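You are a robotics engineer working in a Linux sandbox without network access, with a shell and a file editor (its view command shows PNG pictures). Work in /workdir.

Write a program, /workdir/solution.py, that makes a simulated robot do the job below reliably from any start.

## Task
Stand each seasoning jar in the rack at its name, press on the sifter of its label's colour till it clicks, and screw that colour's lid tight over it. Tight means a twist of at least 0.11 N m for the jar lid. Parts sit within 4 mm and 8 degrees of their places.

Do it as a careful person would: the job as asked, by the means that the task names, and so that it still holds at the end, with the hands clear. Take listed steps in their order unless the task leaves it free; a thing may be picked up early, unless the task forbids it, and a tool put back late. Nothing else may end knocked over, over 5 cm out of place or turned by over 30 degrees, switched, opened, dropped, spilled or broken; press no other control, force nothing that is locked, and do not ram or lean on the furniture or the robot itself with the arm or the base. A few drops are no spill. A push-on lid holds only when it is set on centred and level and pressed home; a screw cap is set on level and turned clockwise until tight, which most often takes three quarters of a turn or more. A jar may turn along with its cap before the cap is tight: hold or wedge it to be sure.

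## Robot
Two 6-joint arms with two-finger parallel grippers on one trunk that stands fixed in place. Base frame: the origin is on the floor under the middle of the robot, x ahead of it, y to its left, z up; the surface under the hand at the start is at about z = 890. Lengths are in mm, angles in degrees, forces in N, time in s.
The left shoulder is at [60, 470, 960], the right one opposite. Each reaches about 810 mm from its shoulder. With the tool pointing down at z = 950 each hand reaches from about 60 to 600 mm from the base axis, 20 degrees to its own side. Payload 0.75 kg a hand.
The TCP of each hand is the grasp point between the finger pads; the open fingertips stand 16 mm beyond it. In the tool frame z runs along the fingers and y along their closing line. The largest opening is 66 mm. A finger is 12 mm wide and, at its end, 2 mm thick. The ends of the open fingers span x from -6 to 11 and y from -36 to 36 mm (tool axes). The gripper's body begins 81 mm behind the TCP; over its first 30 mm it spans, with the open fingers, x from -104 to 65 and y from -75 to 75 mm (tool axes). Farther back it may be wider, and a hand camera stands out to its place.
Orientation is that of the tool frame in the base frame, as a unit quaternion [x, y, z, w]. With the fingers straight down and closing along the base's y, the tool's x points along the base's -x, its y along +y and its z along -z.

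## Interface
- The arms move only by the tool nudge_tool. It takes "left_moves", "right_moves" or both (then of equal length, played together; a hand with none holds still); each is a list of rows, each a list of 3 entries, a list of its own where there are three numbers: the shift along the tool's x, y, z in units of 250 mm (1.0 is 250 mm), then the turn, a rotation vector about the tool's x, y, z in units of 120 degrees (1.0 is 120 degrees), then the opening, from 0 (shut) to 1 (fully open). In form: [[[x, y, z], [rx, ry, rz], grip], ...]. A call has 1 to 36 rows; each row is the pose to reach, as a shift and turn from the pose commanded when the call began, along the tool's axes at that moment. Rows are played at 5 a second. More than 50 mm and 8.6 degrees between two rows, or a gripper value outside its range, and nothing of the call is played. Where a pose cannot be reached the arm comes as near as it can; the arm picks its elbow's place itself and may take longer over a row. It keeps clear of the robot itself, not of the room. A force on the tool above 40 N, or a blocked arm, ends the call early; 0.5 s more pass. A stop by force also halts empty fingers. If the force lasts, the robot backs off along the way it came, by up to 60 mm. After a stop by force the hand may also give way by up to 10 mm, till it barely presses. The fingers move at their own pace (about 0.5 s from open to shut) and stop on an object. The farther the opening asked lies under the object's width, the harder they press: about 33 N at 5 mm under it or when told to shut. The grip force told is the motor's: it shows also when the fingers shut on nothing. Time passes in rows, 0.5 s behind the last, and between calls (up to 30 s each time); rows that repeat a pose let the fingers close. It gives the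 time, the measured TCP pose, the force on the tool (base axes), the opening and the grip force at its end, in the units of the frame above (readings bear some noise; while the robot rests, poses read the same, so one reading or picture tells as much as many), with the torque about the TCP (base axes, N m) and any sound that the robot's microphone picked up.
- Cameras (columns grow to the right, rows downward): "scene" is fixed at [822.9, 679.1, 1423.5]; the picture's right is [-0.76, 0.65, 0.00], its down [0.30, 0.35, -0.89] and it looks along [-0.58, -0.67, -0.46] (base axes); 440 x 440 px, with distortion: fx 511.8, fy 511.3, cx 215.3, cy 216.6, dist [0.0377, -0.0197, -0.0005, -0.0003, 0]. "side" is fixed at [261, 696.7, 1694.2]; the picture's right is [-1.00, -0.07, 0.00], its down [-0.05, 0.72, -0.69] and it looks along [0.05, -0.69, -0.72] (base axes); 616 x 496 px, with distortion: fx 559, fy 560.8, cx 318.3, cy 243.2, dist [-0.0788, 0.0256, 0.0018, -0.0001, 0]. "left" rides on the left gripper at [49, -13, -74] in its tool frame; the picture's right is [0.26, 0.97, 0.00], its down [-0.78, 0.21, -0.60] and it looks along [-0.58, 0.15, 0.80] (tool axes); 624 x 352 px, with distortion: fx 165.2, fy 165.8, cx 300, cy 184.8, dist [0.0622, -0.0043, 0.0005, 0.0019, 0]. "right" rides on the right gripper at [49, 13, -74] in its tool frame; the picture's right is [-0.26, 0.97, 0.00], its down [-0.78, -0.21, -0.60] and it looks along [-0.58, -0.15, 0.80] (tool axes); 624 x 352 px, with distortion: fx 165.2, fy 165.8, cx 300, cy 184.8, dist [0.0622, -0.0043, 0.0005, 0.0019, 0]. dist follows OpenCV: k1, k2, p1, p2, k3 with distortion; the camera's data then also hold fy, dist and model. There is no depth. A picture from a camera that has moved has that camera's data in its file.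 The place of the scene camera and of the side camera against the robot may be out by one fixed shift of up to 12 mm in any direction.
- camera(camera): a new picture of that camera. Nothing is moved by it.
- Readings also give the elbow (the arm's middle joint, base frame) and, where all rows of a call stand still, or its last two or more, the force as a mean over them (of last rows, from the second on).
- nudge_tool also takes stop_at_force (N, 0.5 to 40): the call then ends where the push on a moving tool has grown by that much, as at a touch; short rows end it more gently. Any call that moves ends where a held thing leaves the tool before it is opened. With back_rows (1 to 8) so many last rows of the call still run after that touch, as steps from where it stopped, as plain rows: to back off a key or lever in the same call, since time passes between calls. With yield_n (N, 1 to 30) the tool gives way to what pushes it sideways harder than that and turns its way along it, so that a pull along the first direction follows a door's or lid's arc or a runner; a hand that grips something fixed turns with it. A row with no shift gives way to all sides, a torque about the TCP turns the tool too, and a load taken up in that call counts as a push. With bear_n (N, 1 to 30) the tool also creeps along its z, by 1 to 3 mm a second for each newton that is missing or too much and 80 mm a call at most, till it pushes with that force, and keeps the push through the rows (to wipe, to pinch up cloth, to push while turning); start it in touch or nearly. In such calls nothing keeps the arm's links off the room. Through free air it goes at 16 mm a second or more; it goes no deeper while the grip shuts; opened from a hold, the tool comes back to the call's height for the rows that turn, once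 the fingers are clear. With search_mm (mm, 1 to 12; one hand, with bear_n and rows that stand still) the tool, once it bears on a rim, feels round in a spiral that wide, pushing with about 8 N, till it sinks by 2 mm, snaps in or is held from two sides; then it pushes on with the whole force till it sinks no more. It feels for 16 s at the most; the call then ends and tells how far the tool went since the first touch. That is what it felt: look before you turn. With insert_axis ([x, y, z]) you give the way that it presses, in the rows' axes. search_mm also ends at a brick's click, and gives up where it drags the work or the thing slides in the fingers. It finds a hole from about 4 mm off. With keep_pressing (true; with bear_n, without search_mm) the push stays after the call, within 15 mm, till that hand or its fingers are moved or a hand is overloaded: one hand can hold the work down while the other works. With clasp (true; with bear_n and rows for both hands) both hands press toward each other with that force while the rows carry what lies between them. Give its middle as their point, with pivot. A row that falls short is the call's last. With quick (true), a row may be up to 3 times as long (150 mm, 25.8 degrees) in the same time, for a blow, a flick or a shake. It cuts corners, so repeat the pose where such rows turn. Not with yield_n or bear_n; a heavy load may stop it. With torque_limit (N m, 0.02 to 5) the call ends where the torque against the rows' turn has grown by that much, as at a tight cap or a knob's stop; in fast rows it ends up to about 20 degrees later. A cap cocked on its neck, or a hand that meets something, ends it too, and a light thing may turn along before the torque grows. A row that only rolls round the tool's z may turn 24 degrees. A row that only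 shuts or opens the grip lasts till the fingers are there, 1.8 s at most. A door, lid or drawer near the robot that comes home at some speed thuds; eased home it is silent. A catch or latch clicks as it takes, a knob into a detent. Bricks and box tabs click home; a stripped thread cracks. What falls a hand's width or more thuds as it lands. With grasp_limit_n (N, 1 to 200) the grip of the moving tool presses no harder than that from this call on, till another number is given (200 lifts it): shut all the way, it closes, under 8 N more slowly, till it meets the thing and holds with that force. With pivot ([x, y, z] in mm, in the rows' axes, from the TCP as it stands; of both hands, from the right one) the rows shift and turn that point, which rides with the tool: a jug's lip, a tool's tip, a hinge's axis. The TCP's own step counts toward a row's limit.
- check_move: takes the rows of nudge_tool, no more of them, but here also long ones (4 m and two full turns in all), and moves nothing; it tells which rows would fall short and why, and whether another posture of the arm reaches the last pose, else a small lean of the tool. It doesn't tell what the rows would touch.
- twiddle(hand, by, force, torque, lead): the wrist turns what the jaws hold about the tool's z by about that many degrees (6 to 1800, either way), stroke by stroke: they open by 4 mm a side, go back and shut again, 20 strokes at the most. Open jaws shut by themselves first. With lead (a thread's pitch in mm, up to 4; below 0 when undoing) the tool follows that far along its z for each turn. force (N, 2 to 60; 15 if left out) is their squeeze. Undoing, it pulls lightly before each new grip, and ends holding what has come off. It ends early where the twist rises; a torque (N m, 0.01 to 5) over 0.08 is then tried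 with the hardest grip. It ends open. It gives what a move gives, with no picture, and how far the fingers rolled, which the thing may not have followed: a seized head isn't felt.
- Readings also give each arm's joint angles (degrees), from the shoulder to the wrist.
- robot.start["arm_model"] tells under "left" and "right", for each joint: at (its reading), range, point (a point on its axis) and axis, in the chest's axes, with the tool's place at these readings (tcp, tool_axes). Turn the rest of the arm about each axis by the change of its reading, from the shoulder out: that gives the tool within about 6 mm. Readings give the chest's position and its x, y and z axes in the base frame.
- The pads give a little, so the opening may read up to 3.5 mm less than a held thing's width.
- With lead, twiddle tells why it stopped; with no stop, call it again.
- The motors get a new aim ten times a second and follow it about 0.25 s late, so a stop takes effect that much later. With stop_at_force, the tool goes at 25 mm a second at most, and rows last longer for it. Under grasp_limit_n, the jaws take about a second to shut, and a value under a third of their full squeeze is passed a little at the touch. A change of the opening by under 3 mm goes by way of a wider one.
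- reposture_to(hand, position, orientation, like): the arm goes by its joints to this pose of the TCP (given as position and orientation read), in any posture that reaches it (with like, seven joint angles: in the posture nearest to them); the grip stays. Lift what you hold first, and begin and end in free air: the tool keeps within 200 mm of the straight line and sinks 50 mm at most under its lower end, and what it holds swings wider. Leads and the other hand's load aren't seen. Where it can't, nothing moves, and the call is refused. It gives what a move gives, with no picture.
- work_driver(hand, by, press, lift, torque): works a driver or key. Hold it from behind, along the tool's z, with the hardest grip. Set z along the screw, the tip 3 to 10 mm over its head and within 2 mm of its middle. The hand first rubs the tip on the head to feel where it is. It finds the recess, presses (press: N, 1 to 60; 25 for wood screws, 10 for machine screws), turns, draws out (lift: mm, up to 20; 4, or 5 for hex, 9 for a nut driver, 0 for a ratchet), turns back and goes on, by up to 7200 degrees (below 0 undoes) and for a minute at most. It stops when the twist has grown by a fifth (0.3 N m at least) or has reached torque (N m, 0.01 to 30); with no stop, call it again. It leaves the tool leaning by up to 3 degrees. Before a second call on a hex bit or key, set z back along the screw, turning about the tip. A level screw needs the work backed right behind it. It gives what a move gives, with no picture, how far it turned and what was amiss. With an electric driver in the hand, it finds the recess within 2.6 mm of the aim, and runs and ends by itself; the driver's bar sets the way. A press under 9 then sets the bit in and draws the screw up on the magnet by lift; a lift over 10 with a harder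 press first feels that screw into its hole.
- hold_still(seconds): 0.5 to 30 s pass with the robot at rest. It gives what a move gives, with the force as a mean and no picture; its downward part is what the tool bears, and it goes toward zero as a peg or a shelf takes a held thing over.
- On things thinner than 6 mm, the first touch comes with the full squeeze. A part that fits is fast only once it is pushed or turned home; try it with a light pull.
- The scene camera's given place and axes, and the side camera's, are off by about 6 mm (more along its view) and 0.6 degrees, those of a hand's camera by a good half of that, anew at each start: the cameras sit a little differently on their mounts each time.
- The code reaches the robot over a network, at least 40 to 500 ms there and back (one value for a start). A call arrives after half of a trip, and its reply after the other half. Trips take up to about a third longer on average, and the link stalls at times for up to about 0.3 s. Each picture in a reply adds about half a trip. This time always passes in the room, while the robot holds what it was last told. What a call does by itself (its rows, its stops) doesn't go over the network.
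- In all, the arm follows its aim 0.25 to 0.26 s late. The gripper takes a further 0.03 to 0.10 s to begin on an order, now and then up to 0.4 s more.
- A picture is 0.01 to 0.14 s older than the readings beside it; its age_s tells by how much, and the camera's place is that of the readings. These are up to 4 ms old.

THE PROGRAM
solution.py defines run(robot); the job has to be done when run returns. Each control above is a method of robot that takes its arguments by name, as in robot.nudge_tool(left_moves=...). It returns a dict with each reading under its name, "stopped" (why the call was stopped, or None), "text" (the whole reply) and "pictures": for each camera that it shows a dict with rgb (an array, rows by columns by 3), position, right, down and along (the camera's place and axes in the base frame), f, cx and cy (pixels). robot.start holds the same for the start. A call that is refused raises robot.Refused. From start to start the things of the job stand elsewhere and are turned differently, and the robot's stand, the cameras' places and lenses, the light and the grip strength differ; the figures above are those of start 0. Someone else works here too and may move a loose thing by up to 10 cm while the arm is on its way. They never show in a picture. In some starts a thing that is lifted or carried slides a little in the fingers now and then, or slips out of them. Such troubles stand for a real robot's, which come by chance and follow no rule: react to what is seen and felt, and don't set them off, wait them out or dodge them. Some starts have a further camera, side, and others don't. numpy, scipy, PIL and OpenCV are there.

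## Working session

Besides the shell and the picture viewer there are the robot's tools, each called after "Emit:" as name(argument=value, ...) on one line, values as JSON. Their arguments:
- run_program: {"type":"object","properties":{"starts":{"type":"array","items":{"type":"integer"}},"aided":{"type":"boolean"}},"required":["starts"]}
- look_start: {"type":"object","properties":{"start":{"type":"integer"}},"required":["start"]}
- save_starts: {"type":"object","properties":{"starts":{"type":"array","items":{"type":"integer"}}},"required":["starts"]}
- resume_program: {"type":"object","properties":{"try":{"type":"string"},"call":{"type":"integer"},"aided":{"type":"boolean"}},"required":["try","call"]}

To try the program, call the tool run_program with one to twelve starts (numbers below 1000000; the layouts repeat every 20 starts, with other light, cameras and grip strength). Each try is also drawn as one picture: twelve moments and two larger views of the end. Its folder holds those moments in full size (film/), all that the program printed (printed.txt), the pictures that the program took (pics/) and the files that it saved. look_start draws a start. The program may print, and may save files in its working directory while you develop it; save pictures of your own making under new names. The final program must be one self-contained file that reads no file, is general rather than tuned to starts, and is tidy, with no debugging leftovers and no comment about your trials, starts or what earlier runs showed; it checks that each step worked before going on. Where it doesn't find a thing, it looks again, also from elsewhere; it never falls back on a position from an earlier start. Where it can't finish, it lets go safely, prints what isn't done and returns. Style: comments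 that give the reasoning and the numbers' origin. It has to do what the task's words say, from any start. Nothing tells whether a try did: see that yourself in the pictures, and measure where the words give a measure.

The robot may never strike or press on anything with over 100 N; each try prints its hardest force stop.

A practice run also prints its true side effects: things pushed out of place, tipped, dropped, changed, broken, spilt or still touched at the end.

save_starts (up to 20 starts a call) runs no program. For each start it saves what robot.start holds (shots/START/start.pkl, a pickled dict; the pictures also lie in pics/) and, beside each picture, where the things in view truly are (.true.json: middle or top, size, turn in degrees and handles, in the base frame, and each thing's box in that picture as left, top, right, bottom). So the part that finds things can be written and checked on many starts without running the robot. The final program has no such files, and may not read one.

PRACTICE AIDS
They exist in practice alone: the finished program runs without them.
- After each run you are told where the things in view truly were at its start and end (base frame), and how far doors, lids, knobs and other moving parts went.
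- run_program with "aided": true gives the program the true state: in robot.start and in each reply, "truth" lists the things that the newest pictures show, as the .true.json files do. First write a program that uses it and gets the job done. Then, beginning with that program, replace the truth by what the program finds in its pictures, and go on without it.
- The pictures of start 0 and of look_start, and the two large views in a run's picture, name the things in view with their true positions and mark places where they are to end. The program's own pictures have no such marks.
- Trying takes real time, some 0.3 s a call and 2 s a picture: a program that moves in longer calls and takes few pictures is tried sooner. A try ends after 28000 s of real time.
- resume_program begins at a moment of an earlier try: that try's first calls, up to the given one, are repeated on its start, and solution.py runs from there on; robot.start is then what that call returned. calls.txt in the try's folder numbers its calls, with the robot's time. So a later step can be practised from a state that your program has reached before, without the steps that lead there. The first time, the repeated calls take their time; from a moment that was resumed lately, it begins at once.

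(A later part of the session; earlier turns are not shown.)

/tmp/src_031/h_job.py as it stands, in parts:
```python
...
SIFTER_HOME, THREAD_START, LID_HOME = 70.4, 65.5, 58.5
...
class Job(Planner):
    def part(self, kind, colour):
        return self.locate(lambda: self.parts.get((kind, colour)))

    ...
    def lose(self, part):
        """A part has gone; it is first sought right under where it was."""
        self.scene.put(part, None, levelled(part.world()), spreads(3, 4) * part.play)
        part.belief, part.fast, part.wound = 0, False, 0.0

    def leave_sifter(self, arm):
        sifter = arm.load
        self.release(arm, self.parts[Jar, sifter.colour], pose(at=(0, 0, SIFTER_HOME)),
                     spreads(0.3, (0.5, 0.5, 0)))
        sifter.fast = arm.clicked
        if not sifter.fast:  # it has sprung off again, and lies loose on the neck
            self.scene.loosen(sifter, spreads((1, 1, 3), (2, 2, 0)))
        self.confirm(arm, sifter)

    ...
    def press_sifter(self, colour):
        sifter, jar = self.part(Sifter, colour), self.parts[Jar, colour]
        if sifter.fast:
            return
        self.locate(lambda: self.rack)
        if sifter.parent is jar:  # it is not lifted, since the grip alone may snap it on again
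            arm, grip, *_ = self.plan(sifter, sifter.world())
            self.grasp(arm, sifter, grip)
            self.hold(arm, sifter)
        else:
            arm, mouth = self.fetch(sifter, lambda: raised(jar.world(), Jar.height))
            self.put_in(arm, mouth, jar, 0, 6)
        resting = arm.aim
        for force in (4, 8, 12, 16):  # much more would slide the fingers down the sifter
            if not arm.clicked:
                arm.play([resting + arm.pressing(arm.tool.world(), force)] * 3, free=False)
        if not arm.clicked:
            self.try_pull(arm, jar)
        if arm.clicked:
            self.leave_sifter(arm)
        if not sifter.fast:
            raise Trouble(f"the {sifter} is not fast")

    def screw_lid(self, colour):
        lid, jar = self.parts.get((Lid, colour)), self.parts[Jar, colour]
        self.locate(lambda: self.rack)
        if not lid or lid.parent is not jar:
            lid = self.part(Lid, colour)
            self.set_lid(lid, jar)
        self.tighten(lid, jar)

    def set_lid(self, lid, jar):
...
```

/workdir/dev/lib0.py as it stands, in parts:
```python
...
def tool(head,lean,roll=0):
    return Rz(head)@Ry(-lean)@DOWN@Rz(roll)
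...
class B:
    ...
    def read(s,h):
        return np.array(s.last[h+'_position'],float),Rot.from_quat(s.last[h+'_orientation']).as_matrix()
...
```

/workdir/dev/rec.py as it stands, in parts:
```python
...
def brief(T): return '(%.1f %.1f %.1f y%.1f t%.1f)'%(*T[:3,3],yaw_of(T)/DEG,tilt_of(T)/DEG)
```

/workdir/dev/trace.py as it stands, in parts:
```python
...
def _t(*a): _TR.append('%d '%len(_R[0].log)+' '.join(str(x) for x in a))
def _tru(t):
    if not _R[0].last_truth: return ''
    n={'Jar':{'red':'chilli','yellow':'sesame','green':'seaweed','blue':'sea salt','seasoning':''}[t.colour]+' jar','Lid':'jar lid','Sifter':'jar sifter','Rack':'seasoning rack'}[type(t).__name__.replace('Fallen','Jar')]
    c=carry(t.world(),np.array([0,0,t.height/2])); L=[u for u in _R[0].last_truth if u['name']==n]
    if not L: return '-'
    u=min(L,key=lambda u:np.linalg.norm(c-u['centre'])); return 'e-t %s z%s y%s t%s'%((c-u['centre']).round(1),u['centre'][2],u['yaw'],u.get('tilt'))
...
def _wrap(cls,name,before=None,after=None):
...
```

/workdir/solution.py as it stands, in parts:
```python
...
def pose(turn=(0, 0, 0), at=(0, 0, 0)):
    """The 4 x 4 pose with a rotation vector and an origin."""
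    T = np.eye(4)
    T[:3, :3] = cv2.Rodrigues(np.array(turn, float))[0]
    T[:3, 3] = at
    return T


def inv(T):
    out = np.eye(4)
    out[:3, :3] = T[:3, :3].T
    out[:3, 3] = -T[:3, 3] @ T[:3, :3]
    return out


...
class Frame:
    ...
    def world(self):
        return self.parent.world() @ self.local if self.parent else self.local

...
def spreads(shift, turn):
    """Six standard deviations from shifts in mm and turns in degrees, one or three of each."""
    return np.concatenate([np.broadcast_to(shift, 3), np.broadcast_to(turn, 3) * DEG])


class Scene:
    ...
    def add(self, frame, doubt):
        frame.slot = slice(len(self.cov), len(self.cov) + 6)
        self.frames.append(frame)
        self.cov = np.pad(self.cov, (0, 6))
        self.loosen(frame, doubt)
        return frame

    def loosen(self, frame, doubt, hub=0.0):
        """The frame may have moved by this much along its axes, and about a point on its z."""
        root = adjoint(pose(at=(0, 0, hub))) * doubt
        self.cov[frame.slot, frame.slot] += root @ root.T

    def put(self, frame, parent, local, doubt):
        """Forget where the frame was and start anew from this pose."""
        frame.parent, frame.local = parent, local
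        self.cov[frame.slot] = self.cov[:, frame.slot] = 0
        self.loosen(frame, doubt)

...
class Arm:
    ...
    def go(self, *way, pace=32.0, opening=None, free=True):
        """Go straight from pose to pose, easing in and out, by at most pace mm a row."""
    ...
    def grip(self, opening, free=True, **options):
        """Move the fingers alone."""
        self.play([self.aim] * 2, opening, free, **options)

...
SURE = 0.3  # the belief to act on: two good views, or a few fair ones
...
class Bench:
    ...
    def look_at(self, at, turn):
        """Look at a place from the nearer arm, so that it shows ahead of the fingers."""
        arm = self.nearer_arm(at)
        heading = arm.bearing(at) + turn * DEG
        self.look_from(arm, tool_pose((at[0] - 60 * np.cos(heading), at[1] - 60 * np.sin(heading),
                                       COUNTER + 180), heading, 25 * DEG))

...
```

View /tmp/m.png

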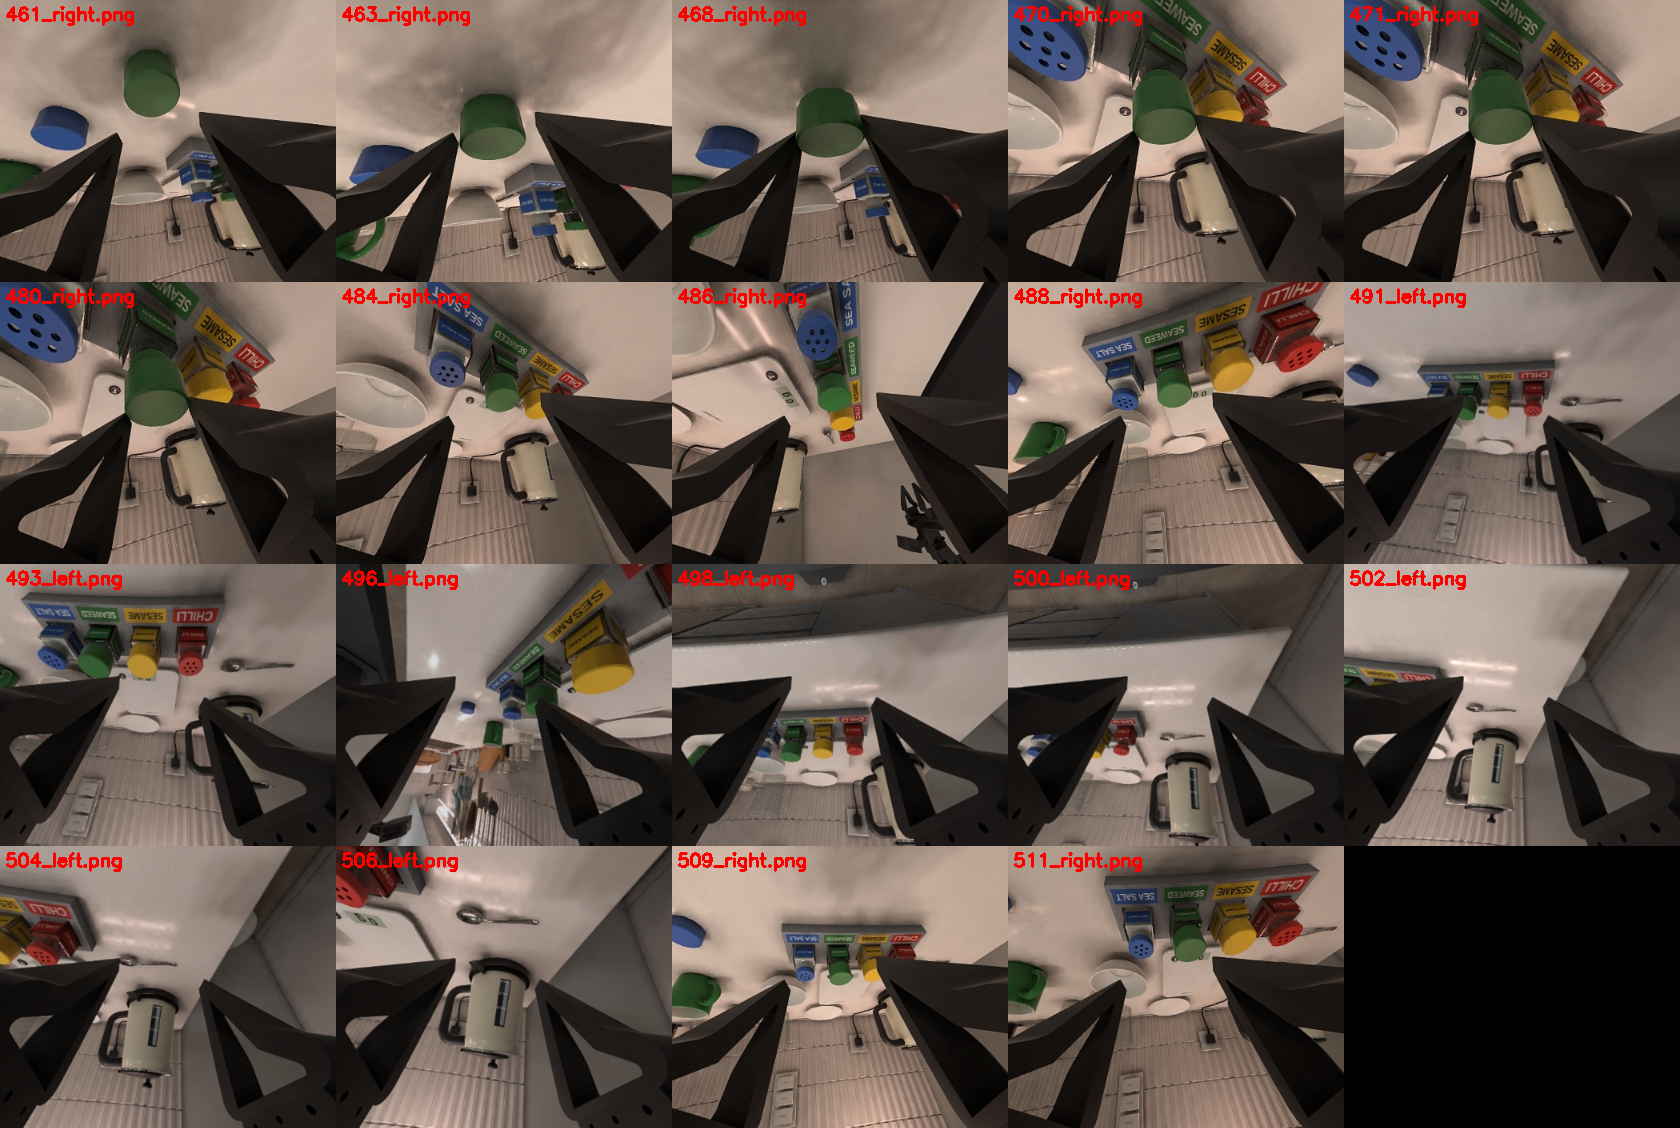

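```bash
cd /workdir && cat dev/ed.py && python3 - <<'E'
exec(open('dev/ed.py').read())
s=open('src/h_job.py').read()
old='''    def leave_sifter(self, arm):'''
new='''    def cap_for(self, kind, jar, rest):
        """A jar's cap.  One lost over the jar is first sought on it, at the height of rest."""
        cap = self.parts.get((kind, jar.colour))
        if cap and not cap.belief and np.hypot(*(cap.world() - jar.world())[:2, 3]) < 30:
            self.scene.put(cap, jar, pose(at=(0, 0, rest)), np.zeros(6))
            self.scene.loosen(cap, spreads((2, 2, 4), (6, 6, 0)), cap.height / 2)
            for turn in (0, 45, -45):
                self.look_at(jar.world()[:3, 3], turn)
            if cap.belief < SURE:
                self.lose(cap)
        return self.part(kind, jar.colour)

    def leave_sifter(self, arm):'''
assert s.count(old)==1; s=s.replace(old,new)
old='''        sifter, jar = self.part(Sifter, colour), self.parts[Jar, colour]
        if sifter.fast:'''
new='''        jar = self.parts[Jar, colour]
        sifter = self.cap_for(Sifter, jar, SIFTER_HOME + 3)
        if sifter.fast:'''
assert s.count(old)==1; s=s.replace(old,new)
old='''            lid = self.part(Lid, colour)
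            self.set_lid(lid, jar)
'''
new='''            lid = self.cap_for(Lid, jar, THREAD_START)
            if lid.parent is not jar or lid.local[2, 3] > THREAD_START + 3.5:
                self.set_lid(lid, jar)
'''
assert s.count(old)==1; s=s.replace(old,new)
open('src/h_job.py','w').write(s)
E
cat > dev/drop.py <<'E'
# dev only: drops caps over their jars, once each
_rng=np.random.default_rng(); _dropped=set(); _lu=Job.line_up
def line_up(s,arm,goal,rise):
    r=_lu(s,arm,goal,rise); part=arm.load
    if isinstance(part,Cap) and part not in _dropped:
        _dropped.add(part)
        if _rng.random()<(0.5 if isinstance(part,Sifter) else 1):
            off=_rng.choice([0,0,2,3,4,6,9]); a=_rng.uniform(0,6.28); up=_rng.choice([0,0,10])
            if off or up: arm.go(pose(at=(off*np.cos(a),off*np.sin(a),up))@arm.tool.world(),pace=10)
            _t('DROP',part,'off',(part.world()-goal())[:3,3].round(1))
            arm.grip(part.opening)
    return r
Job.line_up=line_up
def _after(s,r,kind,jar,rest): _t('   CAP',r,'on jar' if r.parent else 'free','belief %.2f'%r.belief,brief(r.world()),(inv(jar.world())@r.world())[:3,3].round(1),_tru(r))
_wrap(Job,'cap_for',None,_after)
_wrap(Job,'lose',lambda s,p:_t('   LOSE',p,'belief %.2f'%p.belief,brief(p.world()),_tru(p)))
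E
./mk.sh dev && cat dev/drop.py >> solution.py && python3 -c "compile(open('solution.py').read(),'s','exec')"
```

```text
def sub(path,a,b):
    path='/workdir/src/'+path.removesuffix('.py')+'.py' if '/' not in path else path
    s=open(path).read(); assert s.count(a)==1,(path,a[:60],s.count(a)); open(path,'w').write(s.replace(a,b))
def between(path,a,b,new):
    path='/workdir/src/'+path.removesuffix('.py')+'.py' if '/' not in path else path
    s=open(path).read(); assert s.count(a)==1,(path,a,s.count(a)); i=s.index(a); j=s.index(b,i+1) if b else len(s); open(path,'w').write(s[:i]+new+s[j:])
1864 solution.py
```

Emit:
run_program(starts=[300,286,287,292,297,299], aided=true)

```text
start 300: the program ran to its end; ended at 1400 s after 809 calls; force stops 0; side effects: none; picture: runs/032_start300/film.png
truly, at the start (base frame, mm): seasoning rack middle [447.0, -4.0, 904.0], turned -89.0 degrees; chilli jar middle [443.0, 215.0, 929.0], turned 124.0 degrees; sesame jar middle [342.0, 308.0, 929.0], turned 76.0 degrees; seaweed jar middle [440.0, 344.0, 929.0], turned 161.0 degrees; sea salt jar middle [308.0, 219.0, 929.0], turned 67.0 degrees; jar sifter middle [344.0, -75.0, 896.0], turned -99.0 degrees; jar lid middle [351.0, -388.0, 904.0], turned 124.0 degrees; jar sifter middle [350.0, 134.0, 896.0], turned 35.0 degrees; jar lid middle [466.0, -209.0, 904.0], turned -31.0 degrees; jar sifter middle [327.0, -150.0, 896.0], turned 1.0 degrees; jar lid middle [342.0, -244.0, 904.0], turned 75.0 degrees; jar sifter middle [339.0, 0.0, 896.0], turned 7.0 degrees; jar lid middle [428.0, -314.0, 904.0], turned 103.0 degrees; kitchen scale tare button middle [554.0, -45.0, 909.0], slid to -0.0 (shut 0.0, open 2.0); cereal bowl middle [590.0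, -180.0, 921.0], turned -90.0 degrees; teaspoon middle [520.0, 250.0, 897.0], turned -90.0 degrees
truly, at the end (base frame, mm): seasoning rack middle [447.0, -4.0, 904.0], turned -89.0 degrees; chilli jar middle [453.0, 104.0, 939.0], turned 91.0 degrees; sesame jar middle [454.0, 33.0, 939.0], turned 91.0 degrees; seaweed jar middle [455.0, -40.0, 939.0], turned 92.0 degrees; sea salt jar middle [456.0, -112.0, 939.0], turned 1.0 degrees; jar sifter middle [453.0, 104.0, 976.0], turned -84.0 degrees; jar lid middle [453.0, 104.0, 972.0], turned 174.0 degrees; jar sifter middle [454.0, 33.0, 976.0], turned 33.0 degrees; jar lid middle [454.0, 33.0, 972.0], turned -14.0 degrees; jar sifter middle [455.0, -40.0, 976.0], turned -1.0 degrees; jar lid middle [455.0, -40.0, 972.0], turned 82.0 degrees; jar sifter middle [456.0, -112.0, 976.0], turned -12.0 degrees; jar lid middle [456.0, -112.0, 972.0], turned 118.0 degrees; mug middle [580.0, -380.0, 937.0], turned 110.0 degrees; teaspoon middle [520.0, 250.0, 897.0], turned -90.0 degrees; kettle switch middle [613.0, 212.0, 928.0], turned to 0.0 degrees (shut 0.0, open 14.0)
truly, parts that move: kitchen scale tare button slides from 0 (shut) to 2 (open) mm: -0 at the start, -0 to -0 on the way, -0 at the end; kettle switch turns from 0 (shut) to 14 (open) degrees: 0 at the start, 0 to 0 on the way, 0 at the end; kettle lid turns from 0 (shut) to 82 (open) degrees: -0 at the start, -0 to -0 on the way, -0 at the end
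112 rack jar yellow - the yellow jar left the fingers
301 press sifter green - the green sifter left the fingers
428 screw lid yellow - the yellow lid left the fingers
515 screw lid green - the green lid left the fingers
615 screw lid red - the red lid left the fingers
725 screw lid blue - the blue lid left the fingers
cpu 76
wall {'nudge_tool': array([ 605.  , 1416.73, 3972.  ]), 'camera': array([204., 244.,   0.])}

start 286: the program ran to its end; ended at 2166 s after 1544 calls; force stops 0; side effects: sj lid0 on the floor; picture: runs/032_start286/film.png
truly, at the start (base frame, mm): seasoning rack middle [445.0, 9.0, 904.0], turned 88.0 degrees; chilli jar middle [425.0, 240.0, 929.0], turned -89.0 degrees; sesame jar middle [302.0, 360.0, 929.0], turned 113.0 degrees; seaweed jar middle [415.0, 316.0, 929.0], turned -83.0 degrees; sea salt jar middle [322.0, 242.0, 929.0], turned 139.0 degrees; jar sifter middle [286.0, -15.0, 896.0], turned 57.0 degrees; jar lid middle [337.0, -323.0, 904.0], turned -179.0 degrees; jar sifter middle [317.0, 154.0, 896.0], turned -75.0 degrees; jar lid middle [432.0, -220.0, 904.0], turned 21.0 degrees; jar sifter middle [352.0, -70.0, 896.0], turned -116.0 degrees; jar lid middle [300.0, -176.0, 904.0], turned 157.0 degrees; jar sifter middle [353.0, 51.0, 896.0], turned -180.0 degrees; jar lid middle [424.0, -341.0, 904.0], turned 67.0 degrees; kitchen scale tare button middle [554.0, -45.0, 909.0], slid to -0.0 (shut 0.0, open 2.0); teaspoon middle [520.0, 250.0, 897.0], turned -90.0 degrees; cereal bowl middle [590.0, -180.0, 921.0], turned -90.0 degrees
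truly, at the end (base frame, mm): seasoning rack middle [445.0, 9.0, 904.0], turned 88.0 degrees; chilli jar middle [432.0, -99.0, 939.0], turned -92.0 degrees; sesame jar middle [435.0, -27.0, 939.0], turned 88.0 degrees; seaweed jar middle [438.0, 46.0, 939.0], turned -93.0 degrees; sea salt jar middle [442.0, 116.0, 939.0], turned 178.0 degrees; jar sifter middle [432.0, -99.0, 976.0], turned 37.0 degrees; jar lid middle [-98.0, -580.0, 23.0], turned -105.0 degrees; jar sifter middle [435.0, -27.0, 976.0], turned -78.0 degrees; jar lid middle [435.0, -27.0, 972.0], turned 36.0 degrees; jar sifter middle [438.0, 46.0, 976.0], turned 180.0 degrees; jar lid middle [438.0, 46.0, 972.0], turned 157.0 degrees; jar sifter middle [442.0, 116.0, 976.0], turned -179.0 degrees; jar lid middle [366.0, 14.0, 903.0], turned -86.0 degrees; teaspoon middle [520.0, 250.0, 897.0], turned -90.0 degrees; mug middle [580.0, -380.0, 937.0], turned 110.0 degrees; kettle switch middle [613.0, 213.0, 928.0], turned to 0.0 degrees (shut 0.0, open 14.0)
truly, parts that move: kitchen scale tare button slides from 0 (shut) to 2 (open) mm: -0 at the start, -0 to -0 on the way, -0 at the end; kettle switch turns from 0 (shut) to 14 (open) degrees: 0 at the start, 0 to 0 on the way, 0 at the end; kettle lid turns from 0 (shut) to 82 (open) degrees: -0 at the start, -0 to -0 on the way, -0 at the end
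219 press sifter green - the green sifter left the fingers
243 press sifter green - the green sifter is not fast
343 screw lid yellow - the yellow lid left the fingers
414 screw lid green - the green lid left the fingers
491 screw lid red - the red lid left the fingers
537 screw lid red - it was not found
583 screw lid red - it was not found
629 screw lid red - it was not found
677 screw lid blue - the blue lid left the fingers
788 screw lid blue - the blue lid does not fit the blue jar
888 screw lid blue - the blue lid does not fit the blue jar
979 screw lid blue - the blue lid does not fit the blue jar
1039 screw lid red - it was not found
1085 screw lid red - it was not found
1131 screw lid red - it was not found
1177 screw lid red - it was not found
1253 screw lid blue - the blue lid does not fit the blue jar
1345 screw lid blue - the blue lid does not fit the blue jar
1436 screw lid blue - the blue lid does not fit the blue jar
1531 screw lid blue - the blue lid does not fit the blue jar
Not done: the red jar has no tight lid; any later step on it is left out.
Not done: the blue jar has no tight lid; any later step on it is left out.
cpu 100
wall {'nudge_tool': array([1060. , 2204.8, 6696. ]), 'camera': array([484. , 633.2,   0. ])}

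start 287: the program ran to its end; ended at 2767 s after 2082 calls; force stops 0; side effects: none; picture: runs/032_start287/film.png
truly, at the start (base frame, mm): seasoning rack middle [439.0, -27.0, 904.0], turned -98.0 degrees; chilli jar middle [406.0, 221.0, 929.0], turned -94.0 degrees; sesame jar middle [354.0, 324.0, 929.0], turned -8.0 degrees; seaweed jar middle [420.0, 312.0, 929.0], turned -92.0 degrees; sea salt jar middle [327.0, 147.0, 929.0], turned -82.0 degrees; jar sifter middle [326.0, -45.0, 896.0], turned -10.0 degrees; jar lid middle [329.0, -341.0, 904.0], turned -11.0 degrees; jar sifter middle [334.0, 210.0, 896.0], turned -177.0 degrees; jar lid middle [429.0, -241.0, 904.0], turned -61.0 degrees; jar sifter middle [323.0, -140.0, 896.0], turned -9.0 degrees; jar lid middle [327.0, -221.0, 904.0], turned -84.0 degrees; jar sifter middle [321.0, 32.0, 896.0], turned -103.0 degrees; jar lid middle [414.0, -356.0, 904.0], turned 172.0 degrees; cereal bowl middle [590.0, -180.0, 921.0], turned -90.0 degrees; mug middle [580.0, -380.0, 937.0], turned 110.0 degrees; teaspoon middle [520.0, 250.0, 897.0], turned -90.0 degrees
truly, at the end (base frame, mm): 
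truly, parts that move: kettle lid turns from 0 (shut) to 82 (open) degrees: -0 at the start, -0 to -0 on the way, -0 at the end; kettle switch turns from 0 (shut) to 14 (open) degrees: 0 at the start, 0 to 0 on the way, 0 at the end; kitchen scale tare button slides from 0 (shut) to 2 (open) mm: -0 at the start, -0 to -0 on the way, -0 at the end; cutlery drawer slides from 0 (shut) to 420 (open) mm: 0 at the start, 0 to 0 on the way, 0 at the end
97 rack jar yellow - the yellow jar is not where it was thought to be
232 press sifter green - the green sifter left the fingers
341 press sifter green - the green sifter does not fit the green jar
427 press sifter green - the green sifter does not fit the green jar
532 press sifter green - the green sifter does not fit the green jar
567 press sifter yellow - the yellow sifter left the fingers
612 press sifter yellow - it was not found
658 press sifter yellow - it was not found
704 press sifter yellow - it was not found
720 press sifter red - the red sifter left the fingers
866 press sifter red - the red sifter does not fit the red jar
957 press sifter red - the red sifter does not fit the red jar
1042 press sifter red - the red sifter does not fit the red jar
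1127 press sifter green - the green sifter does not fit the green jar
1222 press sifter green - the green sifter does not fit the green jar
1315 press sifter green - the green sifter does not fit the green jar
1398 press sifter green - the green sifter does not fit the green jar
1453 press sifter yellow - it was not found
1499 press sifter yellow - it was not found
1545 press sifter yellow - it was not found
1591 press sifter yellow - it was not found
1701 press sifter red - the red sifter does not fit the red jar
1799 press sifter red - the red sifter does not fit the red jar
1896 press sifter red - the red sifter does not fit the red jar
1997 press sifter red - the red sifter does not fit the red jar
Not done: the green jar has no sifter; any later step on it is left out.
Not done: the yellow jar has no sifter; any later step on it is left out.
Not done: the red jar has no sifter; any later step on it is left out.
2027 screw lid blue - the blue lid left the fingers
cpu 128
wall {'nudge_tool': array([1449. , 2769.8, 7448. ]), 'camera': array([633.  , 846.16,   0.  ])}

start 292: the program ran to its end; ended at 2303 s after 1321 calls; force stops 1, the hardest at 40 N; side effects: none; picture: runs/032_start292/film.png
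truly, at the start (base frame, mm): seasoning rack middle [530.0, 63.0, 904.0], turned -90.0 degrees; chilli jar middle [558.0, 287.0, 929.0], turned -146.0 degrees; sesame jar middle [463.0, 321.0, 929.0], turned 126.0 degrees; seaweed jar middle [551.0, 409.0, 929.0], turned 32.0 degrees; sea salt jar middle [440.0, 241.0, 929.0], turned 127.0 degrees; jar sifter middle [406.0, 36.0, 896.0], turned -82.0 degrees; jar lid middle [444.0, -341.0, 904.0], turned -64.0 degrees; jar sifter middle [435.0, 149.0, 896.0], turned -96.0 degrees; jar lid middle [505.0, -149.0, 904.0], turned 123.0 degrees; jar sifter middle [441.0, -38.0, 896.0], turned -72.0 degrees; jar lid middle [403.0, -108.0, 904.0], turned -172.0 degrees; jar sifter middle [420.0, 90.0, 896.0], turned -91.0 degrees; jar lid middle [447.0, -233.0, 904.0], turned -18.0 degrees; teaspoon middle [620.0, 300.0, 897.0], turned -90.0 degrees; kitchen scale tare button middle [654.0, 5.0, 909.0], slid to -0.0 (shut 0.0, open 2.0)
truly, at the end (base frame, mm): seasoning rack middle [531.0, 63.0, 904.0], turned -90.0 degrees; chilli jar middle [537.0, 172.0, 939.0], turned -180.0 degrees; sesame jar middle [538.0, 99.0, 939.0], turned 89.0 degrees; seaweed jar middle [538.0, 28.0, 939.0], turned 1.0 degrees; sea salt jar middle [503.0, -109.0, 912.0], turned 163.0 degrees; jar sifter middle [537.0, 172.0, 976.0], turned -72.0 degrees; jar lid middle [550.0, 179.0, 983.0], turned -15.0 degrees; jar sifter middle [538.0, 99.0, 976.0], turned -96.0 degrees; jar lid middle [538.0, 99.0, 972.0], turned 154.0 degrees; jar sifter middle [538.0, 28.0, 976.0], turned -71.0 degrees; jar lid middle [538.0, 28.0, 972.0], turned -157.0 degrees; jar sifter middle [467.0, -99.0, 912.0], turned 74.0 degrees; jar lid middle [463.0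, -97.0, 913.0], turned -108.0 degrees; teaspoon middle [620.0, 300.0, 897.0], turned -90.0 degrees; mug middle [680.0, -330.0, 937.0], turned 110.0 degrees
truly, parts that move: kitchen scale tare button slides from 0 (shut) to 2 (open) mm: -0 at the start, -0 to -0 on the way, -0 at the end; kettle switch turns from 0 (shut) to 14 (open) degrees: 0 at the start, 0 to 0 on the way, 0 at the end; kettle lid turns from 0 (shut) to 82 (open) degrees: -0 at the start, -0 to -0 on the way, -0 at the end; cutlery drawer slides from 0 (shut) to 420 (open) mm: 0 at the start, 0 to 0 on the way, 0 at the end
167 press sifter blue - the blue sifter left the fingers
211 press sifter green - the green sifter left the fingers
230 press sifter green - the green sifter is not fast
360 press sifter red - the red sifter left the fingers
405 press sifter red - it was not found
425 press sifter red - the red sifter is not fast
483 screw lid blue - the blue lid left the fingers
596 screw lid blue - the right arm was stopped: stopped in row 1 (right hand): the arm was blocked; the commanded pose is now the measured one
599 screw lid blue - the right arm was stopped: stopped in row 4 (right hand): the arm was blocked; the commanded pose is now the measured one
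632 screw lid blue - the blue lid is not where it was thought to be
651 screw lid green - the green lid left the fingers
754 screw lid yellow - the yellow lid has been moved
774 screw lid yellow - the yellow lid left the fingers
877 screw lid red - the red lid left the fingers
922 screw lid red - it was not found
968 screw lid red - it was not found
1014 screw lid red - it was not found
1016 screw lid blue - the blue lid is not where it was thought to be
1030 screw lid blue - the blue lid is not where it was thought to be
1043 screw lid blue - the blue lid is not where it was thought to be
1135 screw lid blue - the blue lid is not where it was thought to be
1182 screw lid red - it was not found
1228 screw lid red - it was not found
1274 screw lid red - it was not found
1320 screw lid red - it was not found
Not done: the blue jar has no tight lid; any later step on it is left out.
Not done: the red jar has no tight lid; any later step on it is left out.
cpu 103
wall {'nudge_tool': array([ 881.  , 2153.51, 7676.  ]), 'camera': array([440.  , 534.83,   0.  ])}

start 297: the program ran to its end; ended at 1744 s after 1284 calls; force stops 0; side effects: none; picture: runs/032_start297/film.png
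truly, at the start (base frame, mm): seasoning rack middle [446.0, -22.0, 904.0], turned 90.0 degrees; chilli jar middle [435.0, 193.0, 929.0], turned 142.0 degrees; sesame jar middle [300.0, 257.0, 929.0], turned 48.0 degrees; seaweed jar middle [424.0, 312.0, 929.0], turned -84.0 degrees; sea salt jar middle [274.0, 184.0, 929.0], turned -84.0 degrees; jar sifter middle [358.0, 53.0, 896.0], turned -171.0 degrees; jar lid middle [373.0, -376.0, 904.0], turned -40.0 degrees; jar sifter middle [335.0, 137.0, 896.0], turned 105.0 degrees; jar lid middle [415.0, -230.0, 904.0], turned 89.0 degrees; jar sifter middle [306.0, -15.0, 896.0], turned 50.0 degrees; jar lid middle [318.0, -242.0, 904.0], turned -98.0 degrees; jar sifter middle [303.0, 58.0, 896.0], turned -176.0 degrees; jar lid middle [469.0, -367.0, 904.0], turned -66.0 degrees; kitchen scale tare button middle [554.0, -45.0, 909.0], slid to -0.0 (shut 0.0, open 2.0); teaspoon middle [520.0, 250.0, 897.0], turned -90.0 degrees; cereal bowl middle [590.0, -180.0, 921.0], turned -90.0 degrees
truly, at the end (base frame, mm): seasoning rack middle [446.0, -22.0, 904.0], turned 90.0 degrees; chilli jar middle [438.0, -129.0, 939.0], turned 90.0 degrees; sesame jar middle [437.0, -58.0, 939.0], turned 1.0 degrees; seaweed jar middle [438.0, 15.0, 939.0], turned -90.0 degrees; sea salt jar middle [438.0, 87.0, 939.0], turned -90.0 degrees; jar sifter middle [354.0, -100.0, 896.0], turned -33.0 degrees; jar lid middle [373.0, -376.0, 904.0], turned -40.0 degrees; jar sifter middle [437.0, -58.0, 976.0], turned 89.0 degrees; jar lid middle [437.0, -58.0, 972.0], turned 102.0 degrees; jar sifter middle [438.0, 15.0, 976.0], turned 42.0 degrees; jar lid middle [438.0, 15.0, 972.0], turned -87.0 degrees; jar sifter middle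 [438.0, 87.0, 976.0], turned -163.0 degrees; jar lid middle [438.0, 87.0, 972.0], turned -23.0 degrees; teaspoon middle [520.0, 250.0, 897.0], turned -90.0 degrees; mug middle [580.0, -380.0, 937.0], turned 110.0 degrees; kettle switch middle [613.0, 213.0, 928.0], turned to 0.0 degrees (shut 0.0, open 14.0)
truly, parts that move: kitchen scale tare button slides from 0 (shut) to 2 (open) mm: -0 at the start, -0 to -0 on the way, -0 at the end; kettle switch turns from 0 (shut) to 14 (open) degrees: 0 at the start, 0 to 0 on the way, 0 at the end; kettle lid turns from 0 (shut) to 82 (open) degrees: -0 at the start, -0 to -0 on the way, -0 at the end
226 press sifter red - the red sifter left the fingers
313 press sifter red - the red sifter does not fit the red jar
400 press sifter red - the red sifter does not fit the red jar
505 press sifter red - the red sifter does not fit the red jar
540 press sifter yellow - the yellow sifter left the fingers
561 press sifter green - the green sifter has been moved
577 press sifter green - the green sifter left the fingers
725 press sifter red - the red sifter does not fit the red jar
822 press sifter red - the red sifter does not fit the red jar
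920 press sifter red - the red sifter does not fit the red jar
1020 press sifter red - the red sifter does not fit the red jar
Not done: the red jar has no sifter; any later step on it is left out.
1062 screw lid green - the green lid left the fingers
1144 screw lid yellow - the yellow lid left the fingers
1225 screw lid blue - the blue lid left the fingers
cpu 75
wall {'nudge_tool': array([ 956.  , 1791.13, 4915.  ]), 'camera': array([328.  , 386.68,   0.  ])}

start 299: the program ran to its end; ended at 1378 s after 792 calls; force stops 0; side effects: none; picture: runs/032_start299/film.png
truly, at the start (base frame, mm): seasoning rack middle [485.0, -17.0, 904.0], turned -88.0 degrees; chilli jar middle [505.0, 181.0, 929.0], turned -19.0 degrees; sesame jar middle [394.0, 319.0, 929.0], turned -112.0 degrees; seaweed jar middle [482.0, 294.0, 929.0], turned 133.0 degrees; sea salt jar middle [325.0, 242.0, 929.0], turned -95.0 degrees; jar sifter middle [365.0, 22.0, 896.0], turned -171.0 degrees; jar lid middle [352.0, -335.0, 904.0], turned -68.0 degrees; jar sifter middle [429.0, 202.0, 896.0], turned -107.0 degrees; jar lid middle [507.0, -231.0, 904.0], turned 38.0 degrees; jar sifter middle [378.0, -116.0, 896.0], turned 103.0 degrees; jar lid middle [370.0, -260.0, 904.0], turned 19.0 degrees; jar sifter middle [362.0, 136.0, 896.0], turned -41.0 degrees; jar lid middle [483.0, -382.0, 904.0], turned -112.0 degrees; cereal bowl middle [640.0, -180.0, 921.0], turned -90.0 degrees; mug middle [630.0, -380.0, 937.0], turned 110.0 degrees; kitchen scale tare button middle [604.0, -45.0, 909.0], slid to -0.0 (shut 0.0, open 2.0)
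truly, at the end (base frame, mm): seasoning rack middle [485.0, -17.0, 904.0], turned -88.0 degrees; chilli jar middle [490.0, 92.0, 939.0], turned 2.0 degrees; sesame jar middle [492.0, 20.0, 939.0], turned -179.0 degrees; seaweed jar middle [493.0, -53.0, 939.0], turned 92.0 degrees; sea salt jar middle [495.0, -124.0, 939.0], turned 2.0 degrees; jar sifter middle [490.0, 92.0, 976.0], turned -153.0 degrees; jar lid middle [490.0, 92.0, 972.0], turned -22.0 degrees; jar sifter middle [492.0, 20.0, 976.0], turned -120.0 degrees; jar lid middle [459.0, -229.0, 913.0], turned 101.0 degrees; jar sifter middle [493.0, -53.0, 976.0], turned 101.0 degrees; jar lid middle [493.0, -53.0, 972.0], turned 33.0 degrees; jar sifter middle [495.0, -124.0, 976.0], turned -70.0 degrees; jar lid middle [495.0, -124.0, 972.0], turned -87.0 degrees; teaspoon middle [570.0, 250.0, 897.0], turned -90.0 degrees; mug middle [630.0, -380.0, 937.0], turned 110.0 degrees; cereal bowl middle [640.0, -180.0, 921.0], turned -90.0 degrees
truly, parts that move: kitchen scale tare button slides from 0 (shut) to 2 (open) mm: -0 at the start, -0 to -0 on the way, -0 at the end; kettle switch turns from 0 (shut) to 14 (open) degrees: 0 at the start, 0 to 0 on the way, 0 at the end; kettle lid turns from 0 (shut) to 82 (open) degrees: -0 at the start, -0 to -0 on the way, -0 at the end; cutlery drawer slides from 0 (shut) to 420 (open) mm: 0 at the start, 0 to 0 on the way, 0 at the end
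42 rack jar blue - the blue jar left the fingers
72 rack jar blue - the blue jar left the fingers
250 rack jar red - the red jar left the fingers
305 press sifter blue - the blue sifter left the fingers
430 screw lid yellow - the yellow lid left the fingers
468 screw lid yellow - the yellow lid is not where it was thought to be
483 screw lid yellow - the yellow lid is not where it was thought to be
499 screw lid yellow - the yellow lid has been moved
515 screw lid green - the green lid left the fingers
614 screw lid red - the red lid left the fingers
689 screw lid blue - the blue lid left the fingers
751 screw lid yellow - the yellow lid is not where it was thought to be
773 screw lid yellow - the fingers missed the yellow lid
782 screw lid yellow - the yellow lid has been moved
790 screw lid yellow - the yellow lid is not where it was thought to be
Not done: the yellow jar has no tight lid; any later step on it is left out.
cpu 85
wall {'nudge_tool': array([ 559.  , 1379.88, 4237.  ]), 'camera': array([233. , 292.3,   0. ])}
```

```bash
cd /workdir && for s in 300 286 287 292 297 299; do echo == $s; awk '/DROP/{print; n=0; next} /LOSE|CAP/{ if (n++<3 && seen) print } /DROP/{seen=1} {if ($0 ~ /DROP/) seen=1}' runs/032_start$s/trace.txt >/dev/null; python3 - <<E
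import re
n=9
for l in open('runs/032_start$s/trace.txt'):
    if 'DROP' in l: print(l.rstrip()); n=0
    elif ('CAP' in l or 'LOSE' in l) and n<3:
        n+=1
        if n>1: print(l.rstrip()[:170])
        if 'CAP' in l: n=9
E
done
```

```text
== 300
300 DROP green sifter off [-0.6  0.2  5.8]
307    CAP green sifter on jar belief 0.41 (460.8 -35.4 971.5 y-89.6 t2.2) [-0.1 -0.3 71.6] e-t [6.9 3.4 0. ] z977.0 y-2.0 t0
427 DROP yellow lid off [-0.5 -1.  21.8]
435    CAP yellow lid on jar belief 1.00 (459.8 35.8 964.4 y-89.2 t1.5) [ 0.5 -0.4 64.5] e-t [ 6.1  3.  -0.1] z978.0 y-13.0 t0
514 DROP green lid off [-1.9  0.3 24.4]
521    CAP green lid on jar belief 0.90 (460.8 -35.2 964.6 y-89.7 t1.1) [-0.4 -0.4 64.7] e-t [6.9 3.6 0.1] z978.0 y80.0 t0
614 DROP red lid off [-4.1  1.3 33.9]
621    CAP red lid on jar belief 0.57 (457.2 106.8 973.0 y-90.1 t23.5) [ 0.2 -3.2 73. ] e-t [ 6.1  3.6 -0.7] z986.0 y-177.0 t32
724 DROP blue lid off [-4.7  0.7 21.7]
731    CAP blue lid on jar belief 0.73 (459.7 -106.8 972.2 y-89.3 t16.9) [-1.5 -2.1 71.9] e-t [ 8.8  4.  -0.9] z986.0 y115.0 t32
== 286
218 DROP green sifter off [-1.9  3.5  1.4]
226    CAP green sifter on jar belief 0.32 (428.4 57.3 967.9 y87.9 t9.7) [ 4.8  9.9 67.9] e-t [ 0.9  6.1 -1.7] z975.0 y-113.0 t49
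342 DROP yellow lid off [-0.3 -0.2 22.6]
349    CAP yellow lid on jar belief 1.00 (436.9 -20.7 964.5 y89.0 t1.3) [ 0.4 -0.2 64.5] e-t [2. 6. 0.] z978.0 y36.0 t0
413 DROP green lid off [ 1.4 -2.  21.8]
421    CAP green lid on jar belief 0.76 (437.7 49.7 964.4 y88.2 t1.8) [-0.7  0.9 64.5] e-t [ 1.   5.  -0.1] z978.0 y159.0 t0
490 DROP red lid off [-5.8 -9.3 24. ]
497    LOSE red lid belief 0.00 (432.6 -87.8 944.3 y87.5 t10.7) e-t [ -1.7 -63.2 -14.4] z972.0 y36.0 t0
543    LOSE red lid belief 0.00 (431.9 -95.1 947.4 y88.9 t11.0) e-t [ -3.9 -65.6 -11.3] z972.0 y36.0 t0
676 DROP blue lid off [-2.4  1.6 32.1]
683    LOSE blue lid belief 0.00 (439.5 123.4 965.6 y88.8 t0.3) e-t [ 1.6 77.5  7.1] z972.0 y157.0 t0
699    CAP blue lid free belief 0.53 (305.9 209.7 890.0 y0.0 t0.0) [ 83.8 135.1 -10.3] e-t [-1.1  3.7  0.5] z903.0 y-88.0 t180
== 287
231 DROP green sifter off [-2.8 -2.9 16.9]
238    LOSE green sifter belief 0.00 (447.3 -60.1 973.0 y-98.8 t0.4) e-t [14.3 75.9  2.5] z976.0 y-120.0 t0
244    CAP green sifter free belief 0.51 (336.1 -79.4 890.0 y0.0 t0.0) [  34.9 -105.7  -10.8] e-t [ 4.1  2.6 -0.5] z896.0 y-38.0 t180
566 DROP yellow sifter off [-1.5  1.1  4.1]
573    LOSE yellow sifter belief 0.20 (456.8 10.4 971.9 y-97.6 t1.1) e-t [3.7 3.3 0.4] z977.0 y-179.0 t0
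619    LOSE yellow sifter belief 0.20 (456.9 10.5 972.1 y-97.6 t0.6) e-t [3.9 3.5 0.6] z977.0 y-179.0 t0
719 DROP red sifter off [-4.5  3.9  3.7]
726    LOSE red sifter belief 0.00 (470.6 77.7 953.2 y-97.3 t10.7) e-t [ 17.7  69.7 -18.4] z977.0 y-179.0 t0
732    CAP red sifter free belief 0.56 (366.9 203.4 890.0 y0.0 t0.0) [-107.9 -112.8  -10.2] e-t [ 3.9  4.4 -0.5] z896.0 y-153.0 t180
2026 DROP blue lid off [-1.7  0.8 21.8]
2033    CAP blue lid on jar belief 1.00 (436.5 -132.8 964.4 y-98.1 t1.1) [-0.3  0.1 64.3]
== 292
166 DROP blue sifter off [-0.6 -1.2 16.9]
173    CAP blue sifter on jar belief 0.39 (547.3 -24.1 971.7 y-88.5 t0.9) [-0.7  0.3 71.5] e-t [ 7.2 19.8  0.2] z977.0 y-112.0 t0
210 DROP green sifter off [-2.3  1.7 10.1]
217    CAP green sifter on jar belief 0.35 (535.0 52.7 969.8 y-88.5 t11.9) [-6.3 -9.6 69.8] e-t [ 5.9 19.7  0.2] z975.0 y-80.0 t49
359 DROP red sifter off [-2.8  1.8  5.2]
366    LOSE red sifter belief 0.29 (529.3 195.1 967.9 y-90.7 t13.0) e-t [ 2.1 18.5 -1.7] z975.0 y-79.0 t49
412    CAP red sifter on jar belief 0.36 (530.0 194.8 968.2 y-90.6 t19.3) [-4.3 -8.5 68.3] e-t [ 2.7 19.1 -1.6] z975.0 y-79.0 t49
482 DROP blue lid off [-4.4 -0.4 20.8]
489    CAP blue lid on jar belief 0.52 (542.8 -24.1 972.0 y-88.6 t5.2) [-2.  -4.2 71.8] e-t [10.7 19.3 -0.5] z986.0 y-6.0 t31
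650 DROP green lid off [-0.7  0.4 29.6]
657    CAP green lid on jar belief 0.82 (542.7 42.0 964.0 y-88.5 t0.6) [ 0.4 -0.1 64.1] e-t [ 3.6 16.  -0.5] z978.0 y-157.0 t0
773 DROP yellow lid off [ 2.4  1.9 27.4]
780    CAP yellow lid on jar belief 1.00 (539.3 115.2 964.7 y-88.3 t1.9) [ 0.6 -0.2 64.7] e-t [ 1.7 16.5  0.2] z978.0 y156.0 t0
876 DROP red lid off [ 4.6  8.  22.9]
883    LOSE red lid belief 0.00 (535.8 195.2 974.1 y-90.2 t21.0) e-t [-12.8  11.    2.7] z984.0 y-16.0 t51
929    LOSE red lid belief 0.00 (530.8 192.1 976.1 y-89.9 t15.6) e-t [-16.9  10.6   5.1] z984.0 y-16.0 t51
== 297
225 DROP red sifter off [-3.5 -3.1  7.7]
232    LOSE red sifter belief 0.00 (443.2 -130.8 972.3 y91.3 t0.4) e-t [78.2 41.2 81.8] z896.0 y58.0 t180
238    CAP red sifter free belief 0.58 (367.3 -169.3 890.0 y0.0 t0.0) [-41.6  72.  -10.3] e-t [ 2.3  2.7 -0.5] z896.0 y58.0 t180
539 DROP yellow sifter off [0.6 2.2 5.7]
546    CAP yellow sifter on jar belief 0.37 (437.6 -52.8 972.0 y90.3 t0.4) [ 0.6  0.  72.2] e-t [-0.4  3.3  0.5] z977.0 y88.0 t0
576 DROP green sifter off [-1.3  1.7 17. ]
583    CAP green sifter on jar belief 0.46 (436.3 17.3 971.3 y90.0 t1.3) [-0.8  0.2 71.3] e-t [-0.8  3.3 -0.2] z977.0 y41.0 t0
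1061 DROP green lid off [ 0.2 -0.1 20. ]
1069    CAP green lid on jar belief 0.85 (435.2 17.5 964.9 y90.1 t1.7) [-0.6  1.  65. ] e-t [-1.5  3.2  0.4] z978.0 y-88.0 t0
1143 DROP yellow lid off [-0.2 -0.1 22.3]
1150    CAP yellow lid on jar belief 1.00 (436.9 -53.0 964.5 y90.4 t1.4) [ 0.2  0.5 64.6] e-t [ 0.2  3.8 -0. ] z978.0 y100.0 t0
1224 DROP blue lid off [ 0.3  0.  22.3]
1232    CAP blue lid on jar belief 1.00 (435.1 90.0 964.2 y92.1 t0.7) [-0.2  1.  64. ] e-t [-2.8  3.1 -0.3] z978.0 y-24.0 t0
== 299
304 DROP blue sifter off [ 0.4 -0.3  7.2]
311    CAP blue sifter on jar belief 0.46 (495.1 -122.9 972.0 y-88.5 t0.6) [-0.6 -0.3 71.9] e-t [-0.9  2.1  0.5] z977.0 y-70.0 t0
429 DROP yellow lid off [-8.8 -5.  35.2]
437    LOSE yellow lid belief 0.00 (490.9 20.5 965.4 y-88.3 t0.2) e-t [ 35.9 253.5  65.9] z913.0 y117.0 t90
464    CAP yellow lid free belief 0.55 (461.8 -228.1 890.0 y0.0 t0.0) [247.6 -36.6 -10. ] e-t [ 6.8  4.9 -9.5] z913.0 y117.0 t90
514 DROP green lid off [-0.5 -0.4 20.5]
521    CAP green lid on jar belief 0.84 (493.4 -50.8 964.5 y-89.2 t1.2) [-0.3 -0.2 64.5] e-t [-0.4  1.9 -0. ] z978.0 y33.0 t0
613 DROP red lid off [ 2.3 -0.9 25.3]
620    CAP red lid on jar belief 0.96 (487.4 93.2 964.8 y-88.9 t1.3) [ 0.3 -0.4 64.7] e-t [-1.4  1.4  0.3] z978.0 y-23.0 t0
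688 DROP blue lid off [-0.7 -0.7 21.2]
695    CAP blue lid on jar belief 1.00 (495.4 -123.7 964.9 y-88.5 t0.4) [ 0.2 -0.1 64.9] e-t [-0.5  1.4  0.4] z978.0 y-87.0 t0
```

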